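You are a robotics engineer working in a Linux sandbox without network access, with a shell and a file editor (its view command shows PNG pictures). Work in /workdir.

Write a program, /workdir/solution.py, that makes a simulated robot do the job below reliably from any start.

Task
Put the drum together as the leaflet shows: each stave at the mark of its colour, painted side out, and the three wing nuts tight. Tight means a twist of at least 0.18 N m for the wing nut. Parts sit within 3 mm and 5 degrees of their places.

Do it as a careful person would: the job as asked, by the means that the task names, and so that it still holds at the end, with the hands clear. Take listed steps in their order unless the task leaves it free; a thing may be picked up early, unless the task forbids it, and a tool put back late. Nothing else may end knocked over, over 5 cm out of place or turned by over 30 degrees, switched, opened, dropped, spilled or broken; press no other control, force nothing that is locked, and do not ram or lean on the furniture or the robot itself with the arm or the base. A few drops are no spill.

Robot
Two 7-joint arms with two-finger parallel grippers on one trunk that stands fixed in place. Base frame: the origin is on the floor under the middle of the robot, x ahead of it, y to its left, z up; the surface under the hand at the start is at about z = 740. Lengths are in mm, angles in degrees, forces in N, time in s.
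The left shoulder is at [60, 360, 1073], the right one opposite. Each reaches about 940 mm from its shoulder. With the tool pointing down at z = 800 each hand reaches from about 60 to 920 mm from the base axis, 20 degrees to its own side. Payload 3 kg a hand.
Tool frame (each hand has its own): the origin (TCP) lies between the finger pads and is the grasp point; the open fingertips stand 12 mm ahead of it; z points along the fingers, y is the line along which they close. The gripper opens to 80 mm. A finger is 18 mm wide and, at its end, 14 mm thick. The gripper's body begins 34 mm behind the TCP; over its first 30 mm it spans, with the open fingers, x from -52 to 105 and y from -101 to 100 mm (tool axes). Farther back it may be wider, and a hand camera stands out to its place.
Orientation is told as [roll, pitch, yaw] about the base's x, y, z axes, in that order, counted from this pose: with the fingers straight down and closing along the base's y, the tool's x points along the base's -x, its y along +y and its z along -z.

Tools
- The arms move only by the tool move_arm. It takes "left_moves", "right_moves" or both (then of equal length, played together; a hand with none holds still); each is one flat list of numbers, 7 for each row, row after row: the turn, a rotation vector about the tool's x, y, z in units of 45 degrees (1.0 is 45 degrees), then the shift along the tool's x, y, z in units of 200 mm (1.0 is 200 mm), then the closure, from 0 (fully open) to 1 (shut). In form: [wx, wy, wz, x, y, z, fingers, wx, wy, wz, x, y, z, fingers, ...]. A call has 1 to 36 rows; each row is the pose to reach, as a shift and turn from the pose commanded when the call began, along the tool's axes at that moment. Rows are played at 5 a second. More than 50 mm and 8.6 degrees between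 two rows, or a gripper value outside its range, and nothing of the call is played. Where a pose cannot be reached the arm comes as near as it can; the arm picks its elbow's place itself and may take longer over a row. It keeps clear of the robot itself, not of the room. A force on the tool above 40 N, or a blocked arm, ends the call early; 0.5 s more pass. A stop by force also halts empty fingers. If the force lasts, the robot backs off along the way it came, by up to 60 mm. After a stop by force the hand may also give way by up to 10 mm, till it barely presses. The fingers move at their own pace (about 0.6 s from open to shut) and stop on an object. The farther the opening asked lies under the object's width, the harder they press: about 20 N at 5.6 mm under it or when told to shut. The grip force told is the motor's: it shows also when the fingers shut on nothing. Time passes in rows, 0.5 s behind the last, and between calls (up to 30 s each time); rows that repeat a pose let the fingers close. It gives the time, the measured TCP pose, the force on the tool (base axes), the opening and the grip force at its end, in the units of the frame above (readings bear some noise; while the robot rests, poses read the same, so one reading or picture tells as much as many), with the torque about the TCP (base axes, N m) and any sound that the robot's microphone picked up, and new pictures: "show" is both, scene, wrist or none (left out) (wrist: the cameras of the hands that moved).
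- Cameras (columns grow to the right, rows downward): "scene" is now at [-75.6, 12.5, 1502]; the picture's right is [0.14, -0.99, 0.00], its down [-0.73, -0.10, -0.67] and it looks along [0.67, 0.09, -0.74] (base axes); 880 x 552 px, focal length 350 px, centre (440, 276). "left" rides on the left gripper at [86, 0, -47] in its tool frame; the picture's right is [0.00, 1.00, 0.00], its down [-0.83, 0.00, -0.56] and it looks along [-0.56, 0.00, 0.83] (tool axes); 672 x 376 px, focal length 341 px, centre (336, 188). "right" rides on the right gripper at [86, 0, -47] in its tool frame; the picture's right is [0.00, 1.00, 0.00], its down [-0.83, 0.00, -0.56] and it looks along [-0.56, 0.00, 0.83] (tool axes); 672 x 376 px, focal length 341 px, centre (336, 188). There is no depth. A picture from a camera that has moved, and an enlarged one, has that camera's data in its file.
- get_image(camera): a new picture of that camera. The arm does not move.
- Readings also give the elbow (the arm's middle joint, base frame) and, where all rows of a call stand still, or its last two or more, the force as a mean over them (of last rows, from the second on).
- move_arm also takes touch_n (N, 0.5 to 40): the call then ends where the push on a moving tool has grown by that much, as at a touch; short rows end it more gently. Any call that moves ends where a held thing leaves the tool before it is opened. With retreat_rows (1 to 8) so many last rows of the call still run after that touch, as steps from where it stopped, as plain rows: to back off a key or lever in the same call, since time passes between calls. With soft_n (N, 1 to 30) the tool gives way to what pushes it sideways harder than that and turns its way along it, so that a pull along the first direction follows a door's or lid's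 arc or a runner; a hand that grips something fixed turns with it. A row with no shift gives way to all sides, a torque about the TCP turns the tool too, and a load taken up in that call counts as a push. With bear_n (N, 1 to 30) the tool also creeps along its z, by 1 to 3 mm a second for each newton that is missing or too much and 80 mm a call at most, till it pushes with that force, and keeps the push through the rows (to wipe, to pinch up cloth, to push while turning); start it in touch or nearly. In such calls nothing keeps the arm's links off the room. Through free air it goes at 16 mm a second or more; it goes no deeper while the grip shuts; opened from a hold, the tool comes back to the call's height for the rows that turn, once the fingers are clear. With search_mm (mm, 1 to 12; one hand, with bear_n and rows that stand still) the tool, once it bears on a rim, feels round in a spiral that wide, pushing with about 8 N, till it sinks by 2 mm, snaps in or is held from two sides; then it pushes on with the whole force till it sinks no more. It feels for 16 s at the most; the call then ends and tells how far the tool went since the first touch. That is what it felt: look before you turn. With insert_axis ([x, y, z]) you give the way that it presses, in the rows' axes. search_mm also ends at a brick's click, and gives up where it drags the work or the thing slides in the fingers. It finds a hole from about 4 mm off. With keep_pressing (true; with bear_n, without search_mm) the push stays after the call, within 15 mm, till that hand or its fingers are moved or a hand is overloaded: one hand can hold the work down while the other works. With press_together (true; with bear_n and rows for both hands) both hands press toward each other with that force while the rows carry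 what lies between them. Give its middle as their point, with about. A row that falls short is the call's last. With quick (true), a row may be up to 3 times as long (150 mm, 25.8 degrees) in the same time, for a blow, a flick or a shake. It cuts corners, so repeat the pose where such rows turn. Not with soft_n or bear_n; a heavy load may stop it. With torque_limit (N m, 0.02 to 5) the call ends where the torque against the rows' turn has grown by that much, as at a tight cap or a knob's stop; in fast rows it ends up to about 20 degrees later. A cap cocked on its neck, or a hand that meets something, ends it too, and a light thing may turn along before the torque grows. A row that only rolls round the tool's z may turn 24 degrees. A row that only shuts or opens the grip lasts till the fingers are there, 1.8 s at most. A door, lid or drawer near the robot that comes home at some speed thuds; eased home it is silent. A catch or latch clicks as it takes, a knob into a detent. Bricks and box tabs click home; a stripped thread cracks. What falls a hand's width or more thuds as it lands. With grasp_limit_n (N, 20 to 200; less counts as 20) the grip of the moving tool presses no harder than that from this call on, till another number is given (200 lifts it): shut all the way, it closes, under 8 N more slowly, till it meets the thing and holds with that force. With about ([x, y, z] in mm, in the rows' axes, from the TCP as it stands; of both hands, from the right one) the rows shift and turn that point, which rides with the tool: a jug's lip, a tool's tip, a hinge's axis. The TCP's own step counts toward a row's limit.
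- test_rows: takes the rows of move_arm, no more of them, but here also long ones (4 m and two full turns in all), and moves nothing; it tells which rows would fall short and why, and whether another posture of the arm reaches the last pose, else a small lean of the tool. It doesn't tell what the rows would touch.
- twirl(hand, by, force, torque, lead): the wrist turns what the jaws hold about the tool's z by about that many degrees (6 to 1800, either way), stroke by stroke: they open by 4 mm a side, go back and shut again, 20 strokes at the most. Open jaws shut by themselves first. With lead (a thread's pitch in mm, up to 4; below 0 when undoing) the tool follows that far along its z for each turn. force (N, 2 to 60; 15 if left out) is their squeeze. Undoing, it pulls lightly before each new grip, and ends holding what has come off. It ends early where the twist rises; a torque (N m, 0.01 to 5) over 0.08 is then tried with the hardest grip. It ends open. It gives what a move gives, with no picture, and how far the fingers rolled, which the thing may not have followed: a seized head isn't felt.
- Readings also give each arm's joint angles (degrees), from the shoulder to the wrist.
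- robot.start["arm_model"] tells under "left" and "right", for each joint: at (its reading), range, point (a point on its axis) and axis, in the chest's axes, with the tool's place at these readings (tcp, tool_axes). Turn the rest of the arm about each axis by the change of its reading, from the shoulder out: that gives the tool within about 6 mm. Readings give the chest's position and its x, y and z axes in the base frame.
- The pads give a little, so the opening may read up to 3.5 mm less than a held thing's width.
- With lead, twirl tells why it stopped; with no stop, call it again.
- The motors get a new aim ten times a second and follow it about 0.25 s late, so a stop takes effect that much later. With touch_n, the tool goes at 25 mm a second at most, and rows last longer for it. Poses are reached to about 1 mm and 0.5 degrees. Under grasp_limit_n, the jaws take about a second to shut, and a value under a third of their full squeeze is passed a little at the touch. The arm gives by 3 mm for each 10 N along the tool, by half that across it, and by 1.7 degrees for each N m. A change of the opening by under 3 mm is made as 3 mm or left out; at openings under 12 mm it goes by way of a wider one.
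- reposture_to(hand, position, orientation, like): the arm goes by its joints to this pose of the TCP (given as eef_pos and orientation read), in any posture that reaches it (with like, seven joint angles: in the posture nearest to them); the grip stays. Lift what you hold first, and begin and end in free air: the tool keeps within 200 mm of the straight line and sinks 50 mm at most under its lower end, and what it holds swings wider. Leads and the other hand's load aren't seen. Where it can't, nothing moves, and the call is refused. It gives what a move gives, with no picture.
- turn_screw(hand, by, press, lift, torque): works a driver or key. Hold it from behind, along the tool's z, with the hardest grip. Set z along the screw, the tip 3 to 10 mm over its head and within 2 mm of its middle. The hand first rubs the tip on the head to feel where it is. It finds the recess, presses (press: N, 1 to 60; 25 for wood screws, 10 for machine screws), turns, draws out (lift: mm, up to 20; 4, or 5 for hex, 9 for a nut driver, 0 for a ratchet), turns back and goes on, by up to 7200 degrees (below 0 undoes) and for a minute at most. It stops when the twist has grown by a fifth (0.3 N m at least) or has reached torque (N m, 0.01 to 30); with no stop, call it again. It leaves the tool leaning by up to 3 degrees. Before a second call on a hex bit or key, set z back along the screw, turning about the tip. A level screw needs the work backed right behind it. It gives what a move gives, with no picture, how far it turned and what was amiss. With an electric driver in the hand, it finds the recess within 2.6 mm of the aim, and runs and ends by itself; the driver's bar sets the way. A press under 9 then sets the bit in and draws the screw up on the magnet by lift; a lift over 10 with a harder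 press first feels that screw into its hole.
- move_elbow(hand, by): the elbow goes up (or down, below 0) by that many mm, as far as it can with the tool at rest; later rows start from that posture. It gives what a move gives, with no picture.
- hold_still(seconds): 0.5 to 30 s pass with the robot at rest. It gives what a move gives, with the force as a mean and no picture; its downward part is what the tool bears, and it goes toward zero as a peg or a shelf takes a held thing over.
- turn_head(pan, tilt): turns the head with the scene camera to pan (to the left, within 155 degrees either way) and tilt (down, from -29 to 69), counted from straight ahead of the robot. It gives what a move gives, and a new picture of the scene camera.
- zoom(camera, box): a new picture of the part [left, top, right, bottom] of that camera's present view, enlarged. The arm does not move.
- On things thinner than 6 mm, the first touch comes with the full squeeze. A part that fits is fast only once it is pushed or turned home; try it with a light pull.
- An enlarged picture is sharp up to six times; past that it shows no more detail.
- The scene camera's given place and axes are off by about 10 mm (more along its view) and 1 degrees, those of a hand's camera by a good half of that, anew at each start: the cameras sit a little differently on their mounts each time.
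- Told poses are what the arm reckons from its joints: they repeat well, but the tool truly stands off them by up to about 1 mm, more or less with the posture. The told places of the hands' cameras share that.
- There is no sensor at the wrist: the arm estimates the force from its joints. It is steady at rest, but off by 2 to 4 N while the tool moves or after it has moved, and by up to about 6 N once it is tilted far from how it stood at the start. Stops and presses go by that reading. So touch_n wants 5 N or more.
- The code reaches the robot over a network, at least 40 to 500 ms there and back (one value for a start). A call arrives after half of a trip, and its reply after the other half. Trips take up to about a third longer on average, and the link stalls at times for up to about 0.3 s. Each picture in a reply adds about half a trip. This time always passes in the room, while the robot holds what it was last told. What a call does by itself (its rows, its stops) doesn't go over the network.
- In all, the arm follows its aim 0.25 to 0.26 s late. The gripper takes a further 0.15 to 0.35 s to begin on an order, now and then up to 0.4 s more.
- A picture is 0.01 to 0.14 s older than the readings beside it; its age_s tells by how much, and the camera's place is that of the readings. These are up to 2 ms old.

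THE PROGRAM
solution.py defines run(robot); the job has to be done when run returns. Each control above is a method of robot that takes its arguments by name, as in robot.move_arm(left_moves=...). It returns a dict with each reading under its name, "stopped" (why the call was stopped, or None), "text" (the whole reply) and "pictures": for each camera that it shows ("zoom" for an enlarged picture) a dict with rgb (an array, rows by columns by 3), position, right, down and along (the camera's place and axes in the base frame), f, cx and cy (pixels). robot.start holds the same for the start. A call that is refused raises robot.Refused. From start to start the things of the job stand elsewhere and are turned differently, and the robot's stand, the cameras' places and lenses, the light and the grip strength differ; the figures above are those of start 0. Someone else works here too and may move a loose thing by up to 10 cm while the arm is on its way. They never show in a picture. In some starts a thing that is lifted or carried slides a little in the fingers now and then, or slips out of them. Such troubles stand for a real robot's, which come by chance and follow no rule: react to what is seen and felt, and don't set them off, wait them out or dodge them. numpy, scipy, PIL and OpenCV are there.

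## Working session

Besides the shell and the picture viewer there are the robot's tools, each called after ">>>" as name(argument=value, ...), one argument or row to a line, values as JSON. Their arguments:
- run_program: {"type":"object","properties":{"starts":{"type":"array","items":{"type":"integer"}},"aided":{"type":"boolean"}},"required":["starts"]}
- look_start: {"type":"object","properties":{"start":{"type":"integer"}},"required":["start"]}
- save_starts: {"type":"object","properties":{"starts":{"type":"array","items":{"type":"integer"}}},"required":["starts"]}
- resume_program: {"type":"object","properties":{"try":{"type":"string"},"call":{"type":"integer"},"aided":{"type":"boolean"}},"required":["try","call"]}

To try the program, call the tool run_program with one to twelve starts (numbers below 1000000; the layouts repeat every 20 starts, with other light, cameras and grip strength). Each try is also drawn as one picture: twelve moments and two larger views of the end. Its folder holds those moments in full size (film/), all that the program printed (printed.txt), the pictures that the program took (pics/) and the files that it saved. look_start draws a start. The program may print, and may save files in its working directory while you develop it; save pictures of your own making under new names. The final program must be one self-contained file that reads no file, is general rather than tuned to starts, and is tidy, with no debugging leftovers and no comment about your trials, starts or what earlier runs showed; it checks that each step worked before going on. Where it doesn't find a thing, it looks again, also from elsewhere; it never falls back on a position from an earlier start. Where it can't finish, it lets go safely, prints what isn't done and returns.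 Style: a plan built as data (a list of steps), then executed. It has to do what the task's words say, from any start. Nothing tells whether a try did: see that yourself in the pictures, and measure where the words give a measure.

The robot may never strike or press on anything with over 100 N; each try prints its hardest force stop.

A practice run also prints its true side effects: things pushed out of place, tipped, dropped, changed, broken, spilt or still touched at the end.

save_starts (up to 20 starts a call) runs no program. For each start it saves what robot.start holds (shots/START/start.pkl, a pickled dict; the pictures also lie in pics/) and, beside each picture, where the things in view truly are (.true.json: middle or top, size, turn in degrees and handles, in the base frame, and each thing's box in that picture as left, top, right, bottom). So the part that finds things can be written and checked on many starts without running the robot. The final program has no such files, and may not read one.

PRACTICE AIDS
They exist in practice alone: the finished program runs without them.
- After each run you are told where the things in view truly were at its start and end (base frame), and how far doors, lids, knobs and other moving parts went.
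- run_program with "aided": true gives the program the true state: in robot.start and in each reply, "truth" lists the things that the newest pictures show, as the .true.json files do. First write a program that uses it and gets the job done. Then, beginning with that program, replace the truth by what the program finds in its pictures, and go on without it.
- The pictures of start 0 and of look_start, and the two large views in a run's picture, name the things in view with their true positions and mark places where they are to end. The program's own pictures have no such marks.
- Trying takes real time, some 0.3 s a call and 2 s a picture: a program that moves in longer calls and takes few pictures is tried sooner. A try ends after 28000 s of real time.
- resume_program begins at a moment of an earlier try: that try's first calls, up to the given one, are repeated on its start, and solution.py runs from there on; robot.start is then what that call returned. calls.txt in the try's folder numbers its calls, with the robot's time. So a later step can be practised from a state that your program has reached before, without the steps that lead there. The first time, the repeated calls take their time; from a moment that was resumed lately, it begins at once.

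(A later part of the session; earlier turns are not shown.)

```bash
cd /workdir && wc -l src/*.py && cat src/a_geom.py src/b_shapes.py
```

```text
  115 src/a_geom.py
  148 src/b_shapes.py
  315 src/c_vision.py
  278 src/d_arm.py
   97 src/e_find.py
  227 src/f_bench.py
  306 src/g_moves.py
  306 src/h_work.py
 1792 total
"""Puts the drum together: staves, bearing ring, head, hoop, buffers and wing nuts.

Every part has a model of its edges, which is fitted to the pictures of the scene camera and of
the hands' cameras. Lengths are in mm and angles in degrees; a pose is a 4 x 4 matrix.
"""
import itertools

import cv2
import numpy as np
from scipy import ndimage
from scipy.optimize import least_squares
from scipy.spatial import cKDTree
from scipy.spatial.transform import Rotation

# ---------------------------------------------------------------- geometry

X, Y, Z = np.eye(3)
FINGERS_DOWN = np.diag([-1.0, 1.0, -1.0])
HANDS = ("left", "right")


class Trouble(Exception):
    """A step did not go as it should."""


def other(hand):
    return HANDS[hand == "left"]


def unit(v):
    v = np.asarray(v, float)
    return v / np.maximum(np.linalg.norm(v, axis=-1, keepdims=True), 1e-12)


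def norm(v):
    return float(np.linalg.norm(v))


def turn(vector):
    return Rotation.from_rotvec(vector, degrees=True).as_matrix()


def turn_of(matrix):
    return Rotation.from_matrix(matrix[:3, :3]).as_rotvec(degrees=True)


def pose(place=(0, 0, 0), axes=np.eye(3)):
    place, axes = np.asarray(place, float), np.asarray(axes, float)
    out = np.zeros(np.broadcast_shapes(place.shape[:-1], axes.shape[:-2]) + (4, 4))
    out[..., :3, :3], out[..., :3, 3], out[..., 3, 3] = axes, place, 1
    return out


def shift(x=0.0, y=0.0, z=0.0):
    return pose([x, y, z])


def spin(axis, angle):
    return pose(axes=turn(np.multiply.outer(angle, axis)))


def inv(frame):
    return np.linalg.inv(frame)


def apply(frame, points):
    return np.asarray(points, float) @ frame[:3, :3].T + frame[:3, 3]


def at(frame):
    return frame[..., :3, 3]


def heading(v):
    return float(np.degrees(np.arctan2(v[1], v[0])))


def angle(a, b):
    return float(np.degrees(np.arccos(np.clip(unit(a) @ unit(b), -1, 1))))


def wrap(degrees, period=360):
    return (degrees + period / 2) % period - period / 2


def polar(r, degrees, z=0.0):
    a = np.radians(degrees)
    return np.stack(np.broadcast_arrays(r * np.cos(a), r * np.sin(a), float(z)), -1)


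def swing(a, b):
    """The shortest turn that takes direction a to direction b, as a rotation vector."""
    return unit(np.cross(a, b)) * angle(a, b)


def level(frame):
    """The frame with its z set upright."""
    return pose(at(frame), turn(swing(frame[:3, 2], Z)) @ frame[:3, :3])


def span(reach, step):
    n = int(round(reach / step))
    return np.arange(-n, n + 1) * float(step)


def grid(*axes):
    return np.stack(np.meshgrid(*[np.atleast_1d(a) for a in axes], indexing="ij"), -1).reshape(-1, len(axes))


def varied(frame, pivot, offsets):
    """The frame, shifted and turned by each row of offsets in the axes of pivot."""
    offsets = np.asarray(offsets, float)
    return pivot @ pose(offsets[..., :3], turn(offsets[..., 3:])) @ inv(pivot) @ frame


# ---------------------------------------------------------------- shapes


class Shape:
    """Edges to look for, convex solids that hide what is behind them, and points on the surface.

    An edge sample holds its point, its direction and the normals of the two faces that meet there.
    A smooth one shows only as an outline.
    """

    def __init__(self, edges=(), smooth=(), solids=(), cloud=()):
        self.edges = np.reshape(edges, (-1, 4, 3))
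        self.smooth = np.array(smooth, bool)
        self.solids = list(solids)
        self.cloud = np.reshape(cloud, (-1, 3))

    def __add__(self, other):
        return Shape(np.concatenate([self.edges, other.edges]), np.concatenate([self.smooth, other.smooth]),
                     self.solids + other.solids, np.concatenate([self.cloud, other.cloud]))

    def moved(self, frame):
        edges = self.edges @ frame[:3, :3].T
        edges[:, 0] += at(frame)
        return Shape(edges, self.smooth, [s @ inv(frame) for s in self.solids], apply(frame, self.cloud))

    def around(self, count):
        return sum((self.moved(spin(Z, 360 * k / count)) for k in range(count)), Shape())

    def where(self, test):
        keep = test(*self.edges[:, 0].T)
        return Shape(self.edges[keep], self.smooth[keep], self.solids, self.cloud)

    def unseen(self):
        return Shape(solids=self.solids, cloud=self.cloud)


def line(a, b, first, second, step, smooth=False):
    a, b = np.asarray(a, float), np.asarray(b, float)
    n = max(1, int(round(norm(b - a) / step)))
    points = a + (b - a) * (np.arange(n)[:, None] + 0.5) / n
    return Shape(np.stack(np.broadcast_arrays(points, unit(b - a), first, second), 1), [smooth] * n)


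def prism(corners, low, high, step=4.0, hollow=False):
    """An upright prism over a convex outline that runs anticlockwise, or a hole of that form."""
    a = np.column_stack([np.asarray(corners, float)[:, :2], np.zeros(len(corners))])
    b = np.roll(a, -1, 0)
    normals = unit(np.cross(b - a, Z)) * (-1 if hollow else 1)
    shape = Shape()
    for p, q, n, before in zip(a, b, normals, np.roll(normals, 1, 0)):
        shape += line(p + high * Z, q + high * Z, Z, n, step) + line(p + low * Z, q + low * Z, -Z, n, step)
        shape += line(p + low * Z, p + high * Z, before, n, max(step, (high - low) / 24), angle(before, n) < 20)
    if not hollow:
        sides = np.column_stack([normals, -(normals * a).sum(1)])
        shape.solids = [np.vstack([sides, [0, 0, 1, -high], [0, 0, -1, low]])]
        rim = np.concatenate([np.linspace(p, q, int(norm(q - p) / 8) + 1, endpoint=False) for p, q in zip(a, b)])
        rim = rim[np.unique(np.round(rim / 4), axis=0, return_index=True)[1]]
        shape.cloud = np.concatenate([rim + z * Z for z in np.linspace(low, high, int((high - low) / 8) + 2)])
    return shape


def box(xs, ys, zs, step=4.0):
    (x0, x1), (y0, y1) = sorted(xs), sorted(ys)
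    return prism([(x0, y0), (x1, y0), (x1, y1), (x0, y1)], *zs, step=step)


def cylinder(r, low, high, step=4.0, hollow=False):
    n = int(np.clip(2.4 * r, 24, 120))
    return prism(polar(r / np.cos(np.pi / n), np.arange(n) * 360 / n), low, high, step, hollow)


def tube(inner, outer, low, high, step=4.0):
    shape = cylinder(outer, low, high, step) + cylinder(inner, low, high, step, hollow=True)
    radii = np.array([1.01 * inner, outer, outer, 1.01 * inner])
    sectors = prism(polar(radii, [-7.5, -7.5, 7.5, 7.5]), low, high).unseen().around(24)
    shape.solids = sectors.solids
    shape.cloud = np.concatenate([shape.cloud, shape.cloud * [inner / outer, inner / outer, 1]])
    return shape


def drawn(points, step=3.0):
    """A line drawn on a level face."""
    return sum((line(a, b, Z, Z, step) for a, b in zip(points[:-1], points[1:])), Shape())


BASE_HEIGHT, SLOT_RADIUS, ROD_RADIUS, ROD_HEIGHT = 26.4, 63.35, 99.0, 200.0
STAVE_LENGTH, TENON, PITCH = 120.0, 12.0, 1.0
THREAD = cylinder(3, -30, -0.9, 1.2).where(lambda x, y, z: z > -29.9)
RACK_HEIGHT, RACK_PLACES = 20.0, grid([-78, 0, 78], [-46, 0, 46])


def base_shape():
    """Origin on the table under the axis, x toward a rod."""
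    top = BASE_HEIGHT
    slot = drawn([[59.9, -12, top], [66.8, -12, top], [66.8, 12, top], [59.9, 12, top], [59.9, -12, top]])
    arc = np.linspace(-16.2, 16.2, 9)
    for inner, outer in (51.5, 58.2), (71.1, 79.2):
        slot += drawn(np.concatenate([polar(inner, arc, top), polar(outer, arc[::-1], top), polar(inner, arc[:1], top)]))
    ear = box((86, 110.8), (-12, 12), (4, 7.8), 2.5).where(lambda x, y, z: (x > 88) & (z > 7.7))
    rod = cylinder(2.7, 12, 170).where(lambda x, y, z: abs(z - 92) < 77) + THREAD.moved(shift(z=ROD_HEIGHT))
    body = cylinder(85, 0, 16).where(lambda x, y, z: z > 15.9) + tube(50, 80, 0, top).unseen()
    return slot.moved(spin(Z, 20)).around(9) + (ear + rod.moved(shift(ROD_RADIUS))).around(3) + body


def stave_shape():
    """Origin in the middle of the top end, z up along it, y out of the painted side."""
    outline = np.vstack([[[-20.9, 58, 0], [20.9, 58, 0]], polar(69, np.linspace(70.2, 109.8, 11))]) - [0, 63.5, 0]
    tenon = box((-11.5, 11.5), (-3.2, 2.8), (-STAVE_LENGTH - TENON, -STAVE_LENGTH), 2.5)
    return prism(outline, -STAVE_LENGTH, 0, 2.5) + tenon.where(lambda x, y, z: z < -STAVE_LENGTH - 1)


def nut_shape():
    """Origin under the barrel, z along the thread, the wings along y."""
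    outline = [(8.4, 2.7), (12, 4), (20, 14), (20, 21), (17, 24), (12, 23), (6, 11)]
    wing = prism(outline, -1.75, 1.75, 1.5).moved(pose(axes=np.column_stack([Y, Z, X])))
    return cylinder(8.5, 0, 11, 1.5) + cylinder(3.3, 0, 11, hollow=True).where(lambda x, y, z: abs(z - 5.5) > 5) \
        + wing.where(lambda x, y, z: (y > 8.7) | (z > 11.2)).around(2)


def hoop_shape():
    """Origin under the middle, x toward an ear."""
    ear = box((84, 111), (-12.5, 12.5), (13, 16), 2.5).where(lambda x, y, z: (x > 86) & (z > 15.9))
    hole = cylinder(3.8, 13, 16, hollow=True).where(lambda x, y, z: z > 15.9).moved(shift(ROD_RADIUS))
    wall = tube(79.7, 85.1, 0, 16).where(
        lambda x, y, z: (abs(wrap(np.degrees(np.arctan2(y, x)), 120)) > 9) | (np.hypot(x, y) < 82))
    return wall + (ear + hole).around(3)


def fingers_shape(opening):
    """The fingers in the tool's frame, with the edges that the hand's camera sees of them."""
    y = opening / 2
    finger = line([8.8, y + 1, 9.7], [8.8, y + 13, 9.7], X, X, 1)
    finger += line([8.8, y + 9.05, -6], [8.8, y + 9.05, 8.5], X, X, 0.7) + line([8.8, y + 14.05, -6], [8.8, y + 14.05, 7], X, X, 1)
    finger += box((-8.8, 8.8), (y + 0.5, y + 14), (-7.3, 9.7)).unseen()
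    finger += box((-10.5, 10.5), (y + 2, y + 24), (-34, -7.3)).unseen()
    return finger + finger.moved(pose(axes=np.diag([1.0, -1.0, 1.0])))


BASE, STAVE, NUT, HOOP = base_shape(), stave_shape(), nut_shape(), hoop_shape()
RING = tube(56.6, 78, 0, 21)
HEAD = tube(70.4, 76.5, 8.7, 22) + cylinder(86.3, 0, 8.7)
BUFFER = cylinder(10, 0, 12, 1.5) + cylinder(3.5, 0, 12, hollow=True).where(lambda x, y, z: abs(z - 6) > 5.9)
RACK = box((-115, 115), (-62, 62), (0, RACK_HEIGHT), 6)
FULL_RACK = sum((STAVE.moved(shift(*p, RACK_HEIGHT + STAVE_LENGTH)) for p in RACK_PLACES), RACK.unseen())
LEAFLET = box((0, 2), (-210, 210), (0, 297), 12).where(lambda x, y, z: x < 0.1).moved(shift(z=2) @ spin(Y, 30))
LEAFLET.cloud = apply(spin(Y, 30), grid(0, span(210, 15), np.arange(0, 301, 15)))
```

```bash
cd /workdir && cat src/c_vision.py
```

```text
# ---------------------------------------------------------------- vision

ROUND = ("ring", "head", "buffer")


class Body:
    """A thing with a shape. Its pose is in the base frame, or in the tool's frame while a hand holds it."""

    def __init__(self, kind, shape, frame, hand=None):
        self.kind, self.shape, self.pose, self.hand = kind, shape, frame, hand
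        self.colour, self.placed, self.known = None, False, True

    @property
    def name(self):
        return f"{self.colour} {self.kind}" if self.colour else self.kind


class Mount:
    """How a camera truly sits, from where it is told to be and in its own axes."""

    def __init__(self, frame=np.eye(4)):
        self.pose = frame


class View:
    """A picture, with the poses of the tools, and the fingers and arms as they stood at its time."""

    def __init__(self, picture, mount, tools=None, fingers=(), arms=()):
        self.rgb = np.asarray(picture["rgb"])
        self.f, self.centre = float(picture["f"]), np.array([picture["cx"], picture["cy"]], float)
        u, _, v = np.linalg.svd(np.column_stack([picture[k] for k in ("right", "down", "along")]))
        self.told, self.mount, self.tools = pose(picture["position"], u @ v), mount, tools or {}
        self.fingers, self.arms = list(fingers), list(arms)
        self.size = np.array(self.rgb.shape[1::-1])
        self.image = cv2.GaussianBlur(np.sqrt(self.rgb.astype(np.float32) + 8) * 20, (0, 0), 0.6)
        self.fields = {}

    @property
    def pose(self):
        return self.told @ self.mount.pose

    def carrier(self, body):
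        return self.tools[body.hand] if body.hand else np.eye(4)

    def pixels(self, local):
        return self.centre + self.f * local[..., :2] / np.maximum(local[..., 2:], 1)

    def project(self, points):
        return self.pixels(apply(inv(self.pose), points))

    def inside(self, pixels, margin=3):
        return ((pixels > margin) & (pixels < self.size - margin)).all(-1)

    def rays(self, pixels):
        flat = (np.asarray(pixels, float) - self.centre) / self.f
        return np.concatenate([flat, np.ones_like(flat[..., :1])], -1) @ self.pose[:3, :3].T

    def on_level(self, pixels, height):
        rays = self.rays(pixels)
        return at(self.pose) + rays * (height - self.pose[2, 3]) / np.minimum(rays[..., 2:], -1e-3)

    def scale(self, point):
        """Pixels to the mm at that point."""
        return self.f / max(apply(inv(self.pose), point)[2], 30)

    def read(self, image, pixels):
        spots = (np.clip(pixels, -9, 9000) - 0.5).astype(np.float32)
        return cv2.remap(image, spots[..., 0], spots[..., 1], cv2.INTER_LINEAR, borderMode=cv2.BORDER_REPLICATE)

    def field(self, blur):
        """Nearness to edges, with their direction as a doubled angle, so that clutter cancels."""
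        if 0 not in self.fields:
            smooth = cv2.GaussianBlur(self.image, (0, 0), 0.9)
            dx, dy = (cv2.Sobel(smooth, cv2.CV_32F, *order) / 8 for order in ((1, 0), (0, 1)))
            xx, yy, xy = ((a * b).sum(2) / 3 for a, b in ((dx, dx), (dy, dy), (dx, dy)))
            power = np.sqrt(xx + yy) + 1e-6
            floor = max(2.5 * float(np.median(power)), 1.2)
            thin = cv2.Canny((dx * 16).astype(np.int16), (dy * 16).astype(np.int16), 16 * floor, 24 * floor, L2gradient=True)
            weight = (thin > 0) * np.minimum(1, power / (2 * floor)) / power ** 2
            self.fields[0] = np.dstack([(xx - yy) * weight, 2 * xy * weight]).astype(np.float32)
        blur = round(1.3 ** round(np.log(max(blur, 1)) / np.log(1.3)), 2)
        if blur not in self.fields:
            field = cv2.GaussianBlur(self.fields[0], (0, 0), blur) * np.float32(2.5 * blur)
            self.fields[blur] = field / np.maximum(1, np.hypot(field[..., :1], field[..., 1:]))
        return self.fields[blur]

    def hidden(self, points, bodies, own=None):
        """Which points lie behind the solids of these bodies or behind the robot."""
        eye, out = at(self.pose), np.zeros(len(points), bool)
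        for body in list(bodies) + self.fingers + self.arms:
            if not body.shape.solids or not body.known or not len(points):
                continue
            back = inv(self.carrier(body) @ body.pose)
            planes = np.concatenate(body.shape.solids)
            first = np.cumsum([0] + [len(s) for s in body.shape.solids[:-1]])
            source = apply(back, eye)
            rays = apply(back, points) - source
            middle = body.shape.cloud.mean(0)
            size = np.linalg.norm(body.shape.cloud - middle, axis=1).max() + 3
            near = np.linalg.norm(np.cross(unit(rays), middle - source), axis=1) < size
            if near.any():
                room = -planes[:, 3] - planes[:, :3] @ source - (0.3 if body is own else 0)
                slope = rays[near] @ planes[:, :3].T
                reach = room / np.where(abs(slope) < 1e-9, 1e-9, slope)
                enter = np.maximum.reduceat(np.where(slope <= -1e-9, reach, 0), first, 1)
                leave = np.minimum.reduceat(np.where(slope > -1e-9, reach, 0.997), first, 1)
                out[near] |= (np.maximum(enter, 0) < np.minimum(leave, 0.997)).any(1)
        return out

    def showing(self, body, others):
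        """The body's edge samples that this view should show."""
        frame = self.carrier(body) @ body.pose
        edges = body.shape.edges
        keep = facing(edges, body.shape.smooth, apply(inv(frame), at(self.pose)))
        local = apply(inv(self.pose) @ frame, edges[:, 0])
        edges = edges[keep & self.inside(self.pixels(local)) & (local[:, 2] > 20)]
        blockers = [b for b in others if b is not body] + [body]
        return edges[~self.hidden(apply(frame, edges[:, 0]), blockers, body)]

    def colour(self, points, others=()):
        """The middling colour at those of the points that are in sight, or None."""
        pixels = self.project(points)
        pixels = pixels[self.inside(pixels) & ~self.hidden(points, others)]
        return np.median(self.read(self.rgb, pixels[None])[0], 0) if len(pixels) > 2 else None


def facing(edges, smooth, eyes):
    """Which edge samples can show from each eye, all in the shape's own frame."""
    first, second = (eyes @ edges[:, k].T > (edges[:, 0] * edges[:, k]).sum(1) for k in (2, 3))
    return np.where(smooth, first != second, first | second)


def tint(rgb):
    """Log ratios of red and of blue to green."""
    logs = np.log(np.asarray(rgb, np.float32) + 4)
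    return logs[..., [0, 2]] - logs[..., 1:2]


PAINTS = {"red": (1.15, -0.2), "blue": (-0.35, 0.58), "white": (0.0, -0.06), "wood": (0.22, -0.42)}


def paint_map(rgb):
    """For each colour, the number of the paint that it is most like."""
    return np.linalg.norm(tint(rgb)[..., None, :] - np.array(list(PAINTS.values()), np.float32), axis=-1).argmin(-1)


def paint_of(rgb):
    return None if rgb is None else list(PAINTS)[paint_map(rgb)]


def scores(view, body, frames, blur, edges=None, most=160):
    """For each pose of the body, how well its edges lie on the picture's, from -1 to 1.

    Without edges, those are taken that face the camera in each pose.
    """
    world = view.carrier(body) @ frames
    free = edges is None
    if free:
        edges = body.shape.edges[~body.shape.smooth]
    edges = edges[np.random.default_rng(0).permutation(len(edges))[:most]].astype(np.float32)
    out = np.zeros(len(frames))
    if len(edges) < 6:
        return out
    field = view.field(blur * view.scale(apply(world[len(world) // 2], edges[:, 0].mean(0))))
    for start in range(0, len(frames), 2000):
        local = (inv(view.pose) @ world[start:start + 2000]).astype(np.float32)
        points = local[:, :3, :3] @ edges[:, 0].T + local[:, :3, 3:]
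        ways = local[:, :3, :3] @ edges[:, 1].T
        du, dv = (ways[:, k] * points[:, 2] - points[:, k] * ways[:, 2] for k in (0, 1))
        pixels = view.pixels(points.transpose(0, 2, 1))
        seen = facing(edges, False, at(inv(local))) if free else np.ones(du.shape, bool)
        use = seen & view.inside(pixels) & (points[:, 2] > 20)
        near = view.read(field, pixels)
        agree = (near[..., 0] * (dv * dv - du * du) - near[..., 1] * 2 * du * dv) / (du * du + dv * dv + 1e-6)
        out[start:start + 2000] = (agree * use).sum(1) / np.maximum(use.sum(1), 0.5 * seen.sum(1) + 1)
    return out


def peaks(frames, values, count, apart, points):
    """The best poses, leaving out those that carry the points to within apart of a better one."""
    spots = frames[:, :3, :3] @ np.transpose(points) + frames[:, :3, 3:]
    values, out = values.copy(), []
    while len(out) < count and values.max() > 0:
        best = int(values.argmax())
        out.append(frames[best])
        values[np.linalg.norm(spots - spots[best], axis=1).max(1) < apart] = 0
    return out


def support(views, body, others):
    """How much of what should show of the body does show, up to 1; 0 where too little is in sight."""
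    total = count = 0
    for view in views:
        edges = view.showing(body, others)
        total += len(edges) * scores(view, body, body.pose[None], 0.45, edges, 600)[0]
        count += len(edges)
    return total / max(count, 30)


def edge_candidates(view, body, edges, reach):
    """For each sample: its pixel, its normal, and the offsets and weights of the picture's edges along that."""
    frame = inv(view.pose) @ view.carrier(body) @ body.pose
    local = apply(frame, edges[:, 0])
    pixels = view.pixels(local)
    along = unit(view.pixels(local + 0.05 * edges[:, 1] @ frame[:3, :3].T) - pixels)
    across = along[:, ::-1] * [1, -1]
    reach = np.clip(reach * view.f / local[:, 2], 2, 30)
    steps = span(reach.max() + 3, 0.5)
    spots = pixels[:, None] + steps[:, None] * across[:, None]
    profile = sum(view.read(view.image, spots + k * along[:, None]) for k in (-2, -1, 0, 1, 2)) / 5
    slope = np.linalg.norm(ndimage.gaussian_filter1d(profile, 1.4, axis=1, order=1, mode="nearest"), axis=2)
    before, here, after = slope[:, :-2], slope[:, 1:-1], slope[:, 2:]
    strength = here * ((here > before) & (here >= after) & (abs(steps[1:-1]) <= reach[:, None]))
    offset = steps[1:-1] + 0.25 * (before - after) / np.minimum(before - 2 * here + after, -1e-6)
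    best = np.argsort(-strength, 1)[:, :4]
    strength, offset = np.take_along_axis(strength, best, 1), np.take_along_axis(offset, best, 1)
    return pixels, across, offset, strength ** 2 / (strength ** 2 + 3.0 ** 2), reach


def fit(views, bodies, free, others=(), reaches=(3, 1.5, 0.8)):
    """Moves bodies and cameras till the bodies' edges lie on the pictures' edges.

    free maps each body or mount that may move to (pivot, spread): a frame in which it shifts and
    turns, and how far it is likely to along and about those axes. With no bodies, the fingers are fitted.
    """
    things = list(free)
    first = [t.pose for t in things]
    spread = np.maximum(np.concatenate([free[t][1] for t in things]), 1e-4)
    state, others = np.zeros(len(spread)), list(dict.fromkeys(list(others) + list(bodies)))
    for reach in reaches:
        found = []
        for view in views:
            for body in bodies or view.fingers:
                edges = view.showing(body, others)
                if len(edges):
                    found.append((view, body, edges[:, 0], *edge_candidates(view, body, edges, reach)))
        for narrow in 0.5, 0.4, 0.3, 0.25:
            normal, pull = np.diag(spread ** -2.0), -state / spread ** 2
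            for view, body, points, pixels, across, offset, weight, width in found:
                world = apply(view.carrier(body) @ body.pose, points)
                local = apply(inv(view.pose), world)
                miss = offset - ((view.pixels(local) - pixels) * across).sum(1)[:, None]
                sigma = np.maximum(narrow * width, 0.6)
                share = weight * np.exp(-0.5 * (miss / sigma[:, None]) ** 2)
                share /= share.sum(1, keepdims=True) + 0.15
                slope = np.column_stack([across, -(across * local[:, :2]).sum(1) / local[:, 2]]) * view.f / local[:, 2:]
                slope = slope @ view.pose[:3, :3].T
                rows = np.zeros((len(points), len(state)))
                for thing, carrier, sign in (body, view.carrier(body), 1), (view.mount, view.told, -1):
                    if thing in free:
                        k = 6 * things.index(thing)
                        pivot = carrier @ free[thing][0]
                        lever = np.cross(world - apply(pivot, state[k:k + 3]), slope) * np.pi / 180
                        rows[:, k:k + 6] = sign * np.hstack([slope @ pivot[:3, :3], lever @ pivot[:3, :3]])
                trust = 1 / (1.5 + 0.1 * sigma ** 2)
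                normal += rows.T @ (rows * (share.sum(1) * trust)[:, None])
                pull += rows.T @ ((share * miss).sum(1) * trust)
            state += np.linalg.solve(normal, pull)
            for k, thing in enumerate(things):
                thing.pose = varied(first[k], free[thing][0], state[6 * k:6 * k + 6])


def resting(shape, axes, floor):
    """The pose over the origin in which the shape, turned like this, touches the floor."""
    middle = axes @ shape.cloud.mean(0)
    return pose([-middle[0], -middle[1], floor - (shape.cloud @ axes[2]).min()], axes)


def spread_out(rests, places, yaws):
    """Each of the poses in rests, turned about the upright by each yaw and moved to each place."""
    turned = (spin(Z, np.asarray(yaws, float))[:, None] @ np.reshape(rests, (1, -1, 4, 4))).reshape(-1, 4, 4)
    return (pose(np.column_stack([places[:, :2], np.zeros(len(places))]))[:, None] @ turned).reshape(-1, 4, 4)


def middle_of(body, frame=None):
    return apply(body.pose if frame is None else frame, body.shape.cloud.mean(0))


def landmarks(body):
    """Points that tell the body's poses apart, but for turns that leave it the same."""
    middle, size = body.shape.cloud.mean(0), np.ptp(body.shape.cloud, axis=0)
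    ways = np.diag(size) / 2
    return middle + (ways[2:] * size[0] / size[2] if body.kind in ROUND else ways) * np.array([[[1]], [[-1]]])


def displacement(body, frame):
    """How far the body is from that pose, at the worst of its landmarks."""
    return float(np.linalg.norm(apply(body.pose, landmarks(body)) - apply(frame, landmarks(body)), axis=-1).max())


def sharpen(views, body, spread, others, reaches=(3, 1.5, 0.8)):
    """Fits one body about its middle and tells how well it then shows."""
    fit(views, [body], {body: (pose(middle_of(body)), spread)}, others, reaches)
    return support(views, body, others)


def hunt(views, body, frames, step, turns, spread, others, count=4, nearby=False):
    """Tries the poses, which lie a step apart, refines the best and returns (support, pose), best first.

    With nearby, the poses are so near the body's present one that the same edges show.
    """
    corners = body.shape.cloud.mean(0) + np.diag(np.ptp(body.shape.cloud, axis=0)) / 2
    corners = corners if len(turns) > 1 else corners[2:]
    around = grid(span(step, step / 3), span(step, step / 3), 0, 0, 0, turns)
    edges = [view.showing(body, others) if nearby else None for view in views]
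    found, before = [], body.pose
    coarse = sum(scores(v, body, frames, 0.55 * step, e) for v, e in zip(views, edges))
    for frame in peaks(frames, coarse, count, 2.5 * step, corners):
        near = varied(frame, pose(middle_of(body, frame)), around)
        body.pose = near[sum(scores(v, body, near, step / 4, e, 300) for v, e in zip(views, edges)).argmax()]
        found.append((sharpen(views, body, spread, others, (step / 2, step / 4, 0.8)), body.pose))
    body.pose = before
    return sorted(found, key=lambda f: -f[0])
```

```bash
cd /workdir && cat src/d_arm.py
```

```text
# ---------------------------------------------------------------- arms

CAMERA = pose([86, 0, -47], np.column_stack([Y, [-0.827, 0, -0.562], [-0.562, 0, 0.827]]))
HAND_BOXES = np.array([[[-20, -102, -70], [20, 102, -34]], [[-32, -102, -110], [32, 102, -70]],
                       [[-52, -16, -84], [0, 16, -46]], [[70, -14, -90], [108, 14, -48]],
                       [[0, -20, -125], [95, 20, -72]], [[-46, -46, -190], [46, 46, -110]]], float)
HAND = sum((box(*corners.T).unseen() for corners in HAND_BOXES), Shape())


class Dropped(Trouble):
    """The held part has left the fingers."""


def downward(yaw):
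    return turn(yaw * Z) @ FINGERS_DOWN


def backed(tool, by):
    return tool @ shift(z=-by)


def raised(frame, by):
    return shift(z=by) @ frame


def hand_boxes(opening):
    y = opening / 2
    fingers = np.array([[[-9, y, -8], [9, y + 14.5, 12]], [[-10.5, y, -34], [10.5, y + 26, -8]]])
    return np.concatenate([fingers, np.sort(fingers * [1, -1, 1], axis=1), HAND_BOXES])


def hand_gaps(tool, opening, cloud, floor):
    """How far each box of the hand is from the cloud or the floor; the first four are the fingers."""
    boxes = hand_boxes(opening)
    low = tool[2, 3] + (boxes * tool[2, :3]).min(1).sum(1) - floor
    local = apply(inv(tool), cloud[abs(cloud - at(tool)).max(1) < 260])[:, None]
    outside = np.maximum(np.maximum(boxes[:, 0] - local, local - boxes[:, 1]), 0)
    return np.linalg.norm(outside, axis=2).min(0, initial=200), low


class Arm:
    """One arm's kinematics, as far as they are needed to judge reach and room."""

    def __init__(self, hand, start):
        model = start["arm_model"][hand]
        chest = pose(start["chest position"], np.transpose(start["chest axes"]))
        self.side = 1 if hand == "left" else -1
        self.zero, self.limits = np.array(model["at"], float), np.array(model["range"], float).T
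        self.points, self.axes = apply(chest, model["point"]), unit(np.array(model["axis"]) @ chest[:3, :3].T)
        self.tool = chest @ pose(model["tcp"], Rotation.from_matrix(np.transpose(model["tool_axes"])).as_matrix())
        elbow, wrist, last = self.points[[3, 5, 6]]
        inward, back = -self.side * self.axes[5] * np.sign(self.axes[5, 1]), unit(elbow - wrist)
        self.balls = [(4, wrist + 75 * inward, 56), (4, wrist + 70 * inward + 70 * back, 50),
                      (4, wrist + 45 * inward + 140 * back, 50), (4, wrist + 220 * back, 62),
                      (4, wrist + 300 * back, 65), (3, elbow, 85), (5, wrist, 58),
                      (5, (wrist + last) / 2, 55), (5, backed(self.tool, 215)[:3, 3], 55)]

    def links(self, joints):
        turns = turn(self.axes * (joints - self.zero)[:, None])
        moves = pose(self.points - np.einsum("kij,kj->ki", turns, self.points), turns)
        return np.array(list(itertools.accumulate(moves, np.matmul)))

    def solve(self, tool, joints, rounds=8):
        """Joint angles near the given ones that bring the tool there, or None."""
        joints = np.array(joints, float)
        for _ in range(rounds):
            links = self.links(joints)
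            now = links[-1] @ self.tool
            error = np.r_[at(tool) - at(now), 4 * turn_of(tool @ inv(now))]
            if norm(error) < 0.5:
                return joints
            axes = np.einsum("kij,kj->ki", links[:, :3, :3], self.axes)
            points = np.einsum("kij,kj->ki", links[:, :3, :3], self.points) + at(links)
            slope = np.hstack([np.cross(axes, at(now) - points) * np.pi / 180, 4 * axes]).T
            step = slope.T @ np.linalg.solve(slope @ slope.T + 0.02 * np.eye(6), error)
            joints = np.clip(joints + step * min(1, 25 / abs(step).max()), self.limits[0] + 4, self.limits[1] - 4)
        return None

    def posture(self, tool):
        """Joint angles for that pose with the elbow up, or None."""
        joints = self.zero.copy()
        for frame in self.between(self.tool, tool, 120, 30):
            joints[2] *= 0.5
            joints = self.solve(frame, joints, 14)
            if joints is None:
                break
        return joints

    def bearing(self, tool):
        return heading(at(backed(tool, 207)) - self.points[0]) - 45 * self.side

    def split(self, tool):
        """The tool's lean as a rotation vector, and its yaw counted within the last joint's range."""
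        lean = swing(-Z, tool[:3, 2])
        middle = self.bearing(tool)
        return lean, middle + wrap(heading((turn(-lean) @ tool[:3, :3] @ FINGERS_DOWN)[:, 0]) - middle)

    def wrist(self, tool):
        """How far the last joint is from the middle of its range, about; turning a nut on makes it less."""
        return self.split(tool)[1] - self.bearing(tool)

    def stretch(self, tool):
        """How far the wrist is from the shoulder."""
        way = at(backed(tool, 207)) - self.points[0]
        along = way @ tool[:3, 2]
        return float(np.hypot(along, norm(way - along * tool[:3, 2]) - 88))

    def between(self, start, end, step, turn_step):
        """Poses from just after start up to end."""
        (lean0, yaw0), (lean1, yaw1) = self.split(start), self.split(end)
        if norm(turn_of(inv(start) @ end)) < 30:
            yaw1 = yaw0 + wrap(yaw1 - yaw0)
        n = int(np.ceil(max(norm(at(end) - at(start)) / step, np.hypot(norm(lean1 - lean0), yaw1 - yaw0) / turn_step, 0.01)))
        return [pose(at(start) + t * (at(end) - at(start)), turn(lean0 + t * (lean1 - lean0)) @ downward(yaw0 + t * (yaw1 - yaw0)))
                for t in np.arange(1, n + 1) / n]

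    def spheres(self, joints):
        links = self.links(joints)
        return np.array([apply(links[k], p) for k, p, _ in self.balls]), np.array([r for _, _, r in self.balls])

    def outline(self, joints):
        """The arm as a shape that hides things."""
        centres, radii = self.spheres(joints)
        ways = unit([w for w in itertools.product((-1, 0, 1), repeat=3) if any(w)])
        return Shape(solids=[np.column_stack([ways, -ways @ c - r]) for c, r in zip(centres, radii)],
                     cloud=centres[:, None] + 1.2 * radii[:, None, None] * ways)

    def gap(self, joints, tree, floor):
        centres, radii = self.spheres(joints)
        return float((np.minimum(tree.query(centres)[0], centres[:, 2] - floor) - radii).min())


class Rig:
    """The robot: its readings, its moves and its pictures."""

    def __init__(self, robot):
        self.robot, self.reading = robot, robot.start
        self.arms = {hand: Arm(hand, robot.start) for hand in HANDS}
        self.mounts = {camera: Mount() for camera in HANDS + ("scene",)}
        self.closure = dict.fromkeys(HANDS, 0.0)
        self.held, self.grip = dict.fromkeys(HANDS), dict.fromkeys(HANDS, 0.0)
        self.wide = robot.start["pictures"]["scene"]

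    def tool(self, hand):
        axes = Rotation.from_euler("xyz", self.reading[hand + "_orientation"], degrees=True).as_matrix()
        return pose(self.reading[hand + "_eef_pos"], axes @ FINGERS_DOWN)

    def opening(self, hand):
        return float(self.reading[hand + "_gripper_width"])

    def force(self, hand):
        return np.array(self.reading[hand + "_contact_force"], float)

    def moment(self, hand):
        return np.array(self.reading[hand + "_moment"], float)

    def joints(self, hand):
        return np.array(self.reading[hand + "_joint angles"], float)

    def where(self, body):
        return self.tool(body.hand) @ body.pose if body.hand else body.pose

    def ask(self, control, **arguments):
        try:
            reply = getattr(self.robot, control)(**arguments)
        except self.robot.Refused as refusal:
            raise Trouble(f"{control} was refused: {refusal}") from None
        if "left_eef_pos" in reply:
            self.reading = reply
        return reply

    def play(self, hand, path, opening=None, **options):
        """Plays the poses as rows. Tells whether all of them were reached."""
        if opening is not None:
            self.closure[hand] = float(np.clip(1 - opening / 80, 0, 1))
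        aim = self.tool(hand)
        while path:
            count = 1
            while count < min(36, len(path)) and norm(turn_of(inv(aim) @ path[count])) < 160:
                count += 1
            steps = [inv(aim) @ frame for frame in path[:count]]
            rows = [float(v) for s in steps for v in (*turn_of(s) / 45, *at(s) / 200, self.closure[hand])]
            reply = self.ask("move_arm", **{hand + "_moves": rows}, **options)
            self.feel_grip(hand, reply["stopped"] or "")
            if reply["stopped"] or "out of reach" in reply["text"]:
                return False
            aim, path = path[count - 1], path[count:]
        return True

    def roll(self, hand, by, each, **options):
        """Turns the tool about its z, following a thread where it turns forward. Returns the turn and whether it was stopped."""
        start = self.tool(hand)
        angles = np.linspace(0, by, int(np.ceil(abs(by) / each)) + 1)[1:37]
        rows = [float(v) for a in angles for v in (0, 0, a / 45, 0, 0, PITCH * max(a, 0) / 360 / 200, self.closure[hand])]
        stopped = self.ask("move_arm", **{hand + "_moves": rows}, **options)["stopped"]
        self.feel_grip(hand, stopped or "")
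        return by / 2 + wrap(heading((inv(start) @ self.tool(hand))[:, 0]) - by / 2), bool(stopped)

    def feel_grip(self, hand, stopped):
        part = self.held[hand]
        if part and ("left the tool" in stopped or self.opening(hand) < 0.6 * self.grip[hand]):
            self.release(hand).known = False
            raise Dropped(f"the {part.name} slipped from the fingers")

    def take(self, hand, part):
        part.pose, part.hand = inv(self.tool(hand)) @ self.where(part), hand
        self.held[hand], self.grip[hand] = part, self.opening(hand)

    def release(self, hand):
        part = self.held[hand]
        part.pose, part.hand, self.held[hand] = self.where(part), None, None
        return part

    def path(self, hand, stops, step=35.0, turn_step=8.0):
        out = [self.tool(hand)]
        for stop in stops:
            out += self.arms[hand].between(out[-1], stop, step, turn_step)
        return out[1:]

    def move(self, hand, *stops, step=35.0, opening=None, **options):
        """Goes through the poses by straight lines, and has to arrive."""
        path = self.path(hand, stops, step)
        if not self.play(hand, path + path[-1:], opening, **options):
            raise Trouble(f"the {hand} arm fell short: {self.reading['stopped'] or 'out of reach'}")

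    def feel_way(self, hand, goal, step=2.0, touch=7.0):
        """Goes slowly toward the pose till something is touched. Returns the way that is left."""
        self.play(hand, self.path(hand, [goal], step, 3), touch_n=touch)
        return norm(at(goal) - at(self.tool(hand)))

    def set_fingers(self, hand, opening):
        self.play(hand, [self.tool(hand)] * 2, opening)
        return self.opening(hand)

    def settle(self, hand, goal, points, within=0.3, back=Z):
        """Comes up to the pose, again if need be, till the points (in the tool's frame) stand right across the way."""
        for _ in range(4):
            self.move(hand, pose(7 * back) @ goal, goal, step=7)
            miss = apply(self.tool(hand), points) - apply(goal, points)
            if np.linalg.norm(np.cross(miss, back), axis=-1).max() < within:
                break

    def view(self, picture, camera):
        fingers = [Body("fingers", fingers_shape(self.opening(hand)), np.eye(4), hand) for hand in HANDS]
        others = [hand for hand in HANDS if hand != camera]
        arms = [Body("hand", HAND, np.eye(4), hand) for hand in others]
        arms += [Body("arm", self.arms[hand].outline(self.joints(hand)), np.eye(4)) for hand in others]
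        return View(picture, self.mounts[camera], {hand: self.tool(hand) for hand in HANDS}, fingers, arms)

    def look(self, hand):
        return self.view(self.ask("get_image", camera=hand)["pictures"][hand], hand)

    def look_wide(self):
        self.wide = self.ask("get_image", camera="scene")["pictures"]["scene"]
        return self.view(self.wide, "scene")

    def enlarged(self, corner, size):
        bounds = [float(v) for v in (*corner, *(corner + size))]
        return self.ask("zoom", camera="scene", box=bounds)["pictures"]["zoom"]

    def look_at(self, points):
        """An enlarged picture of the scene camera that shows the points."""
        whole = View(self.wide, self.mounts["scene"])
        pixels = whole.project(points)
        size = whole.size * np.clip(((np.ptp(pixels, axis=0) + 12) / whole.size).max(), 1 / 6, 1)
        corner = np.clip((pixels.min(0) + pixels.max(0) - size) / 2, 0, whole.size - size)
        return self.view(self.enlarged(corner, size), "scene")

    def look_over(self, points, factor=4):
        """The same, put together from several pictures that are each enlarged by the factor."""
        whole = View(self.wide, self.mounts["scene"])
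        pixels, size = np.clip(whole.project(points), 0, whole.size), whole.size // factor
        counts = np.ceil(np.ptp(pixels, axis=0) / size).astype(int)
        corner = np.clip(np.round((pixels.min(0) + pixels.max(0) - counts * size) / 2), 0, whole.size - counts * size)
        tiles = [[self.enlarged(corner + size * [i, j], size) for i in range(counts[0])] for j in range(counts[1])]
        return self.view(dict(tiles[0][0], rgb=np.vstack([np.hstack([t["rgb"] for t in row]) for row in tiles])), "scene")
```

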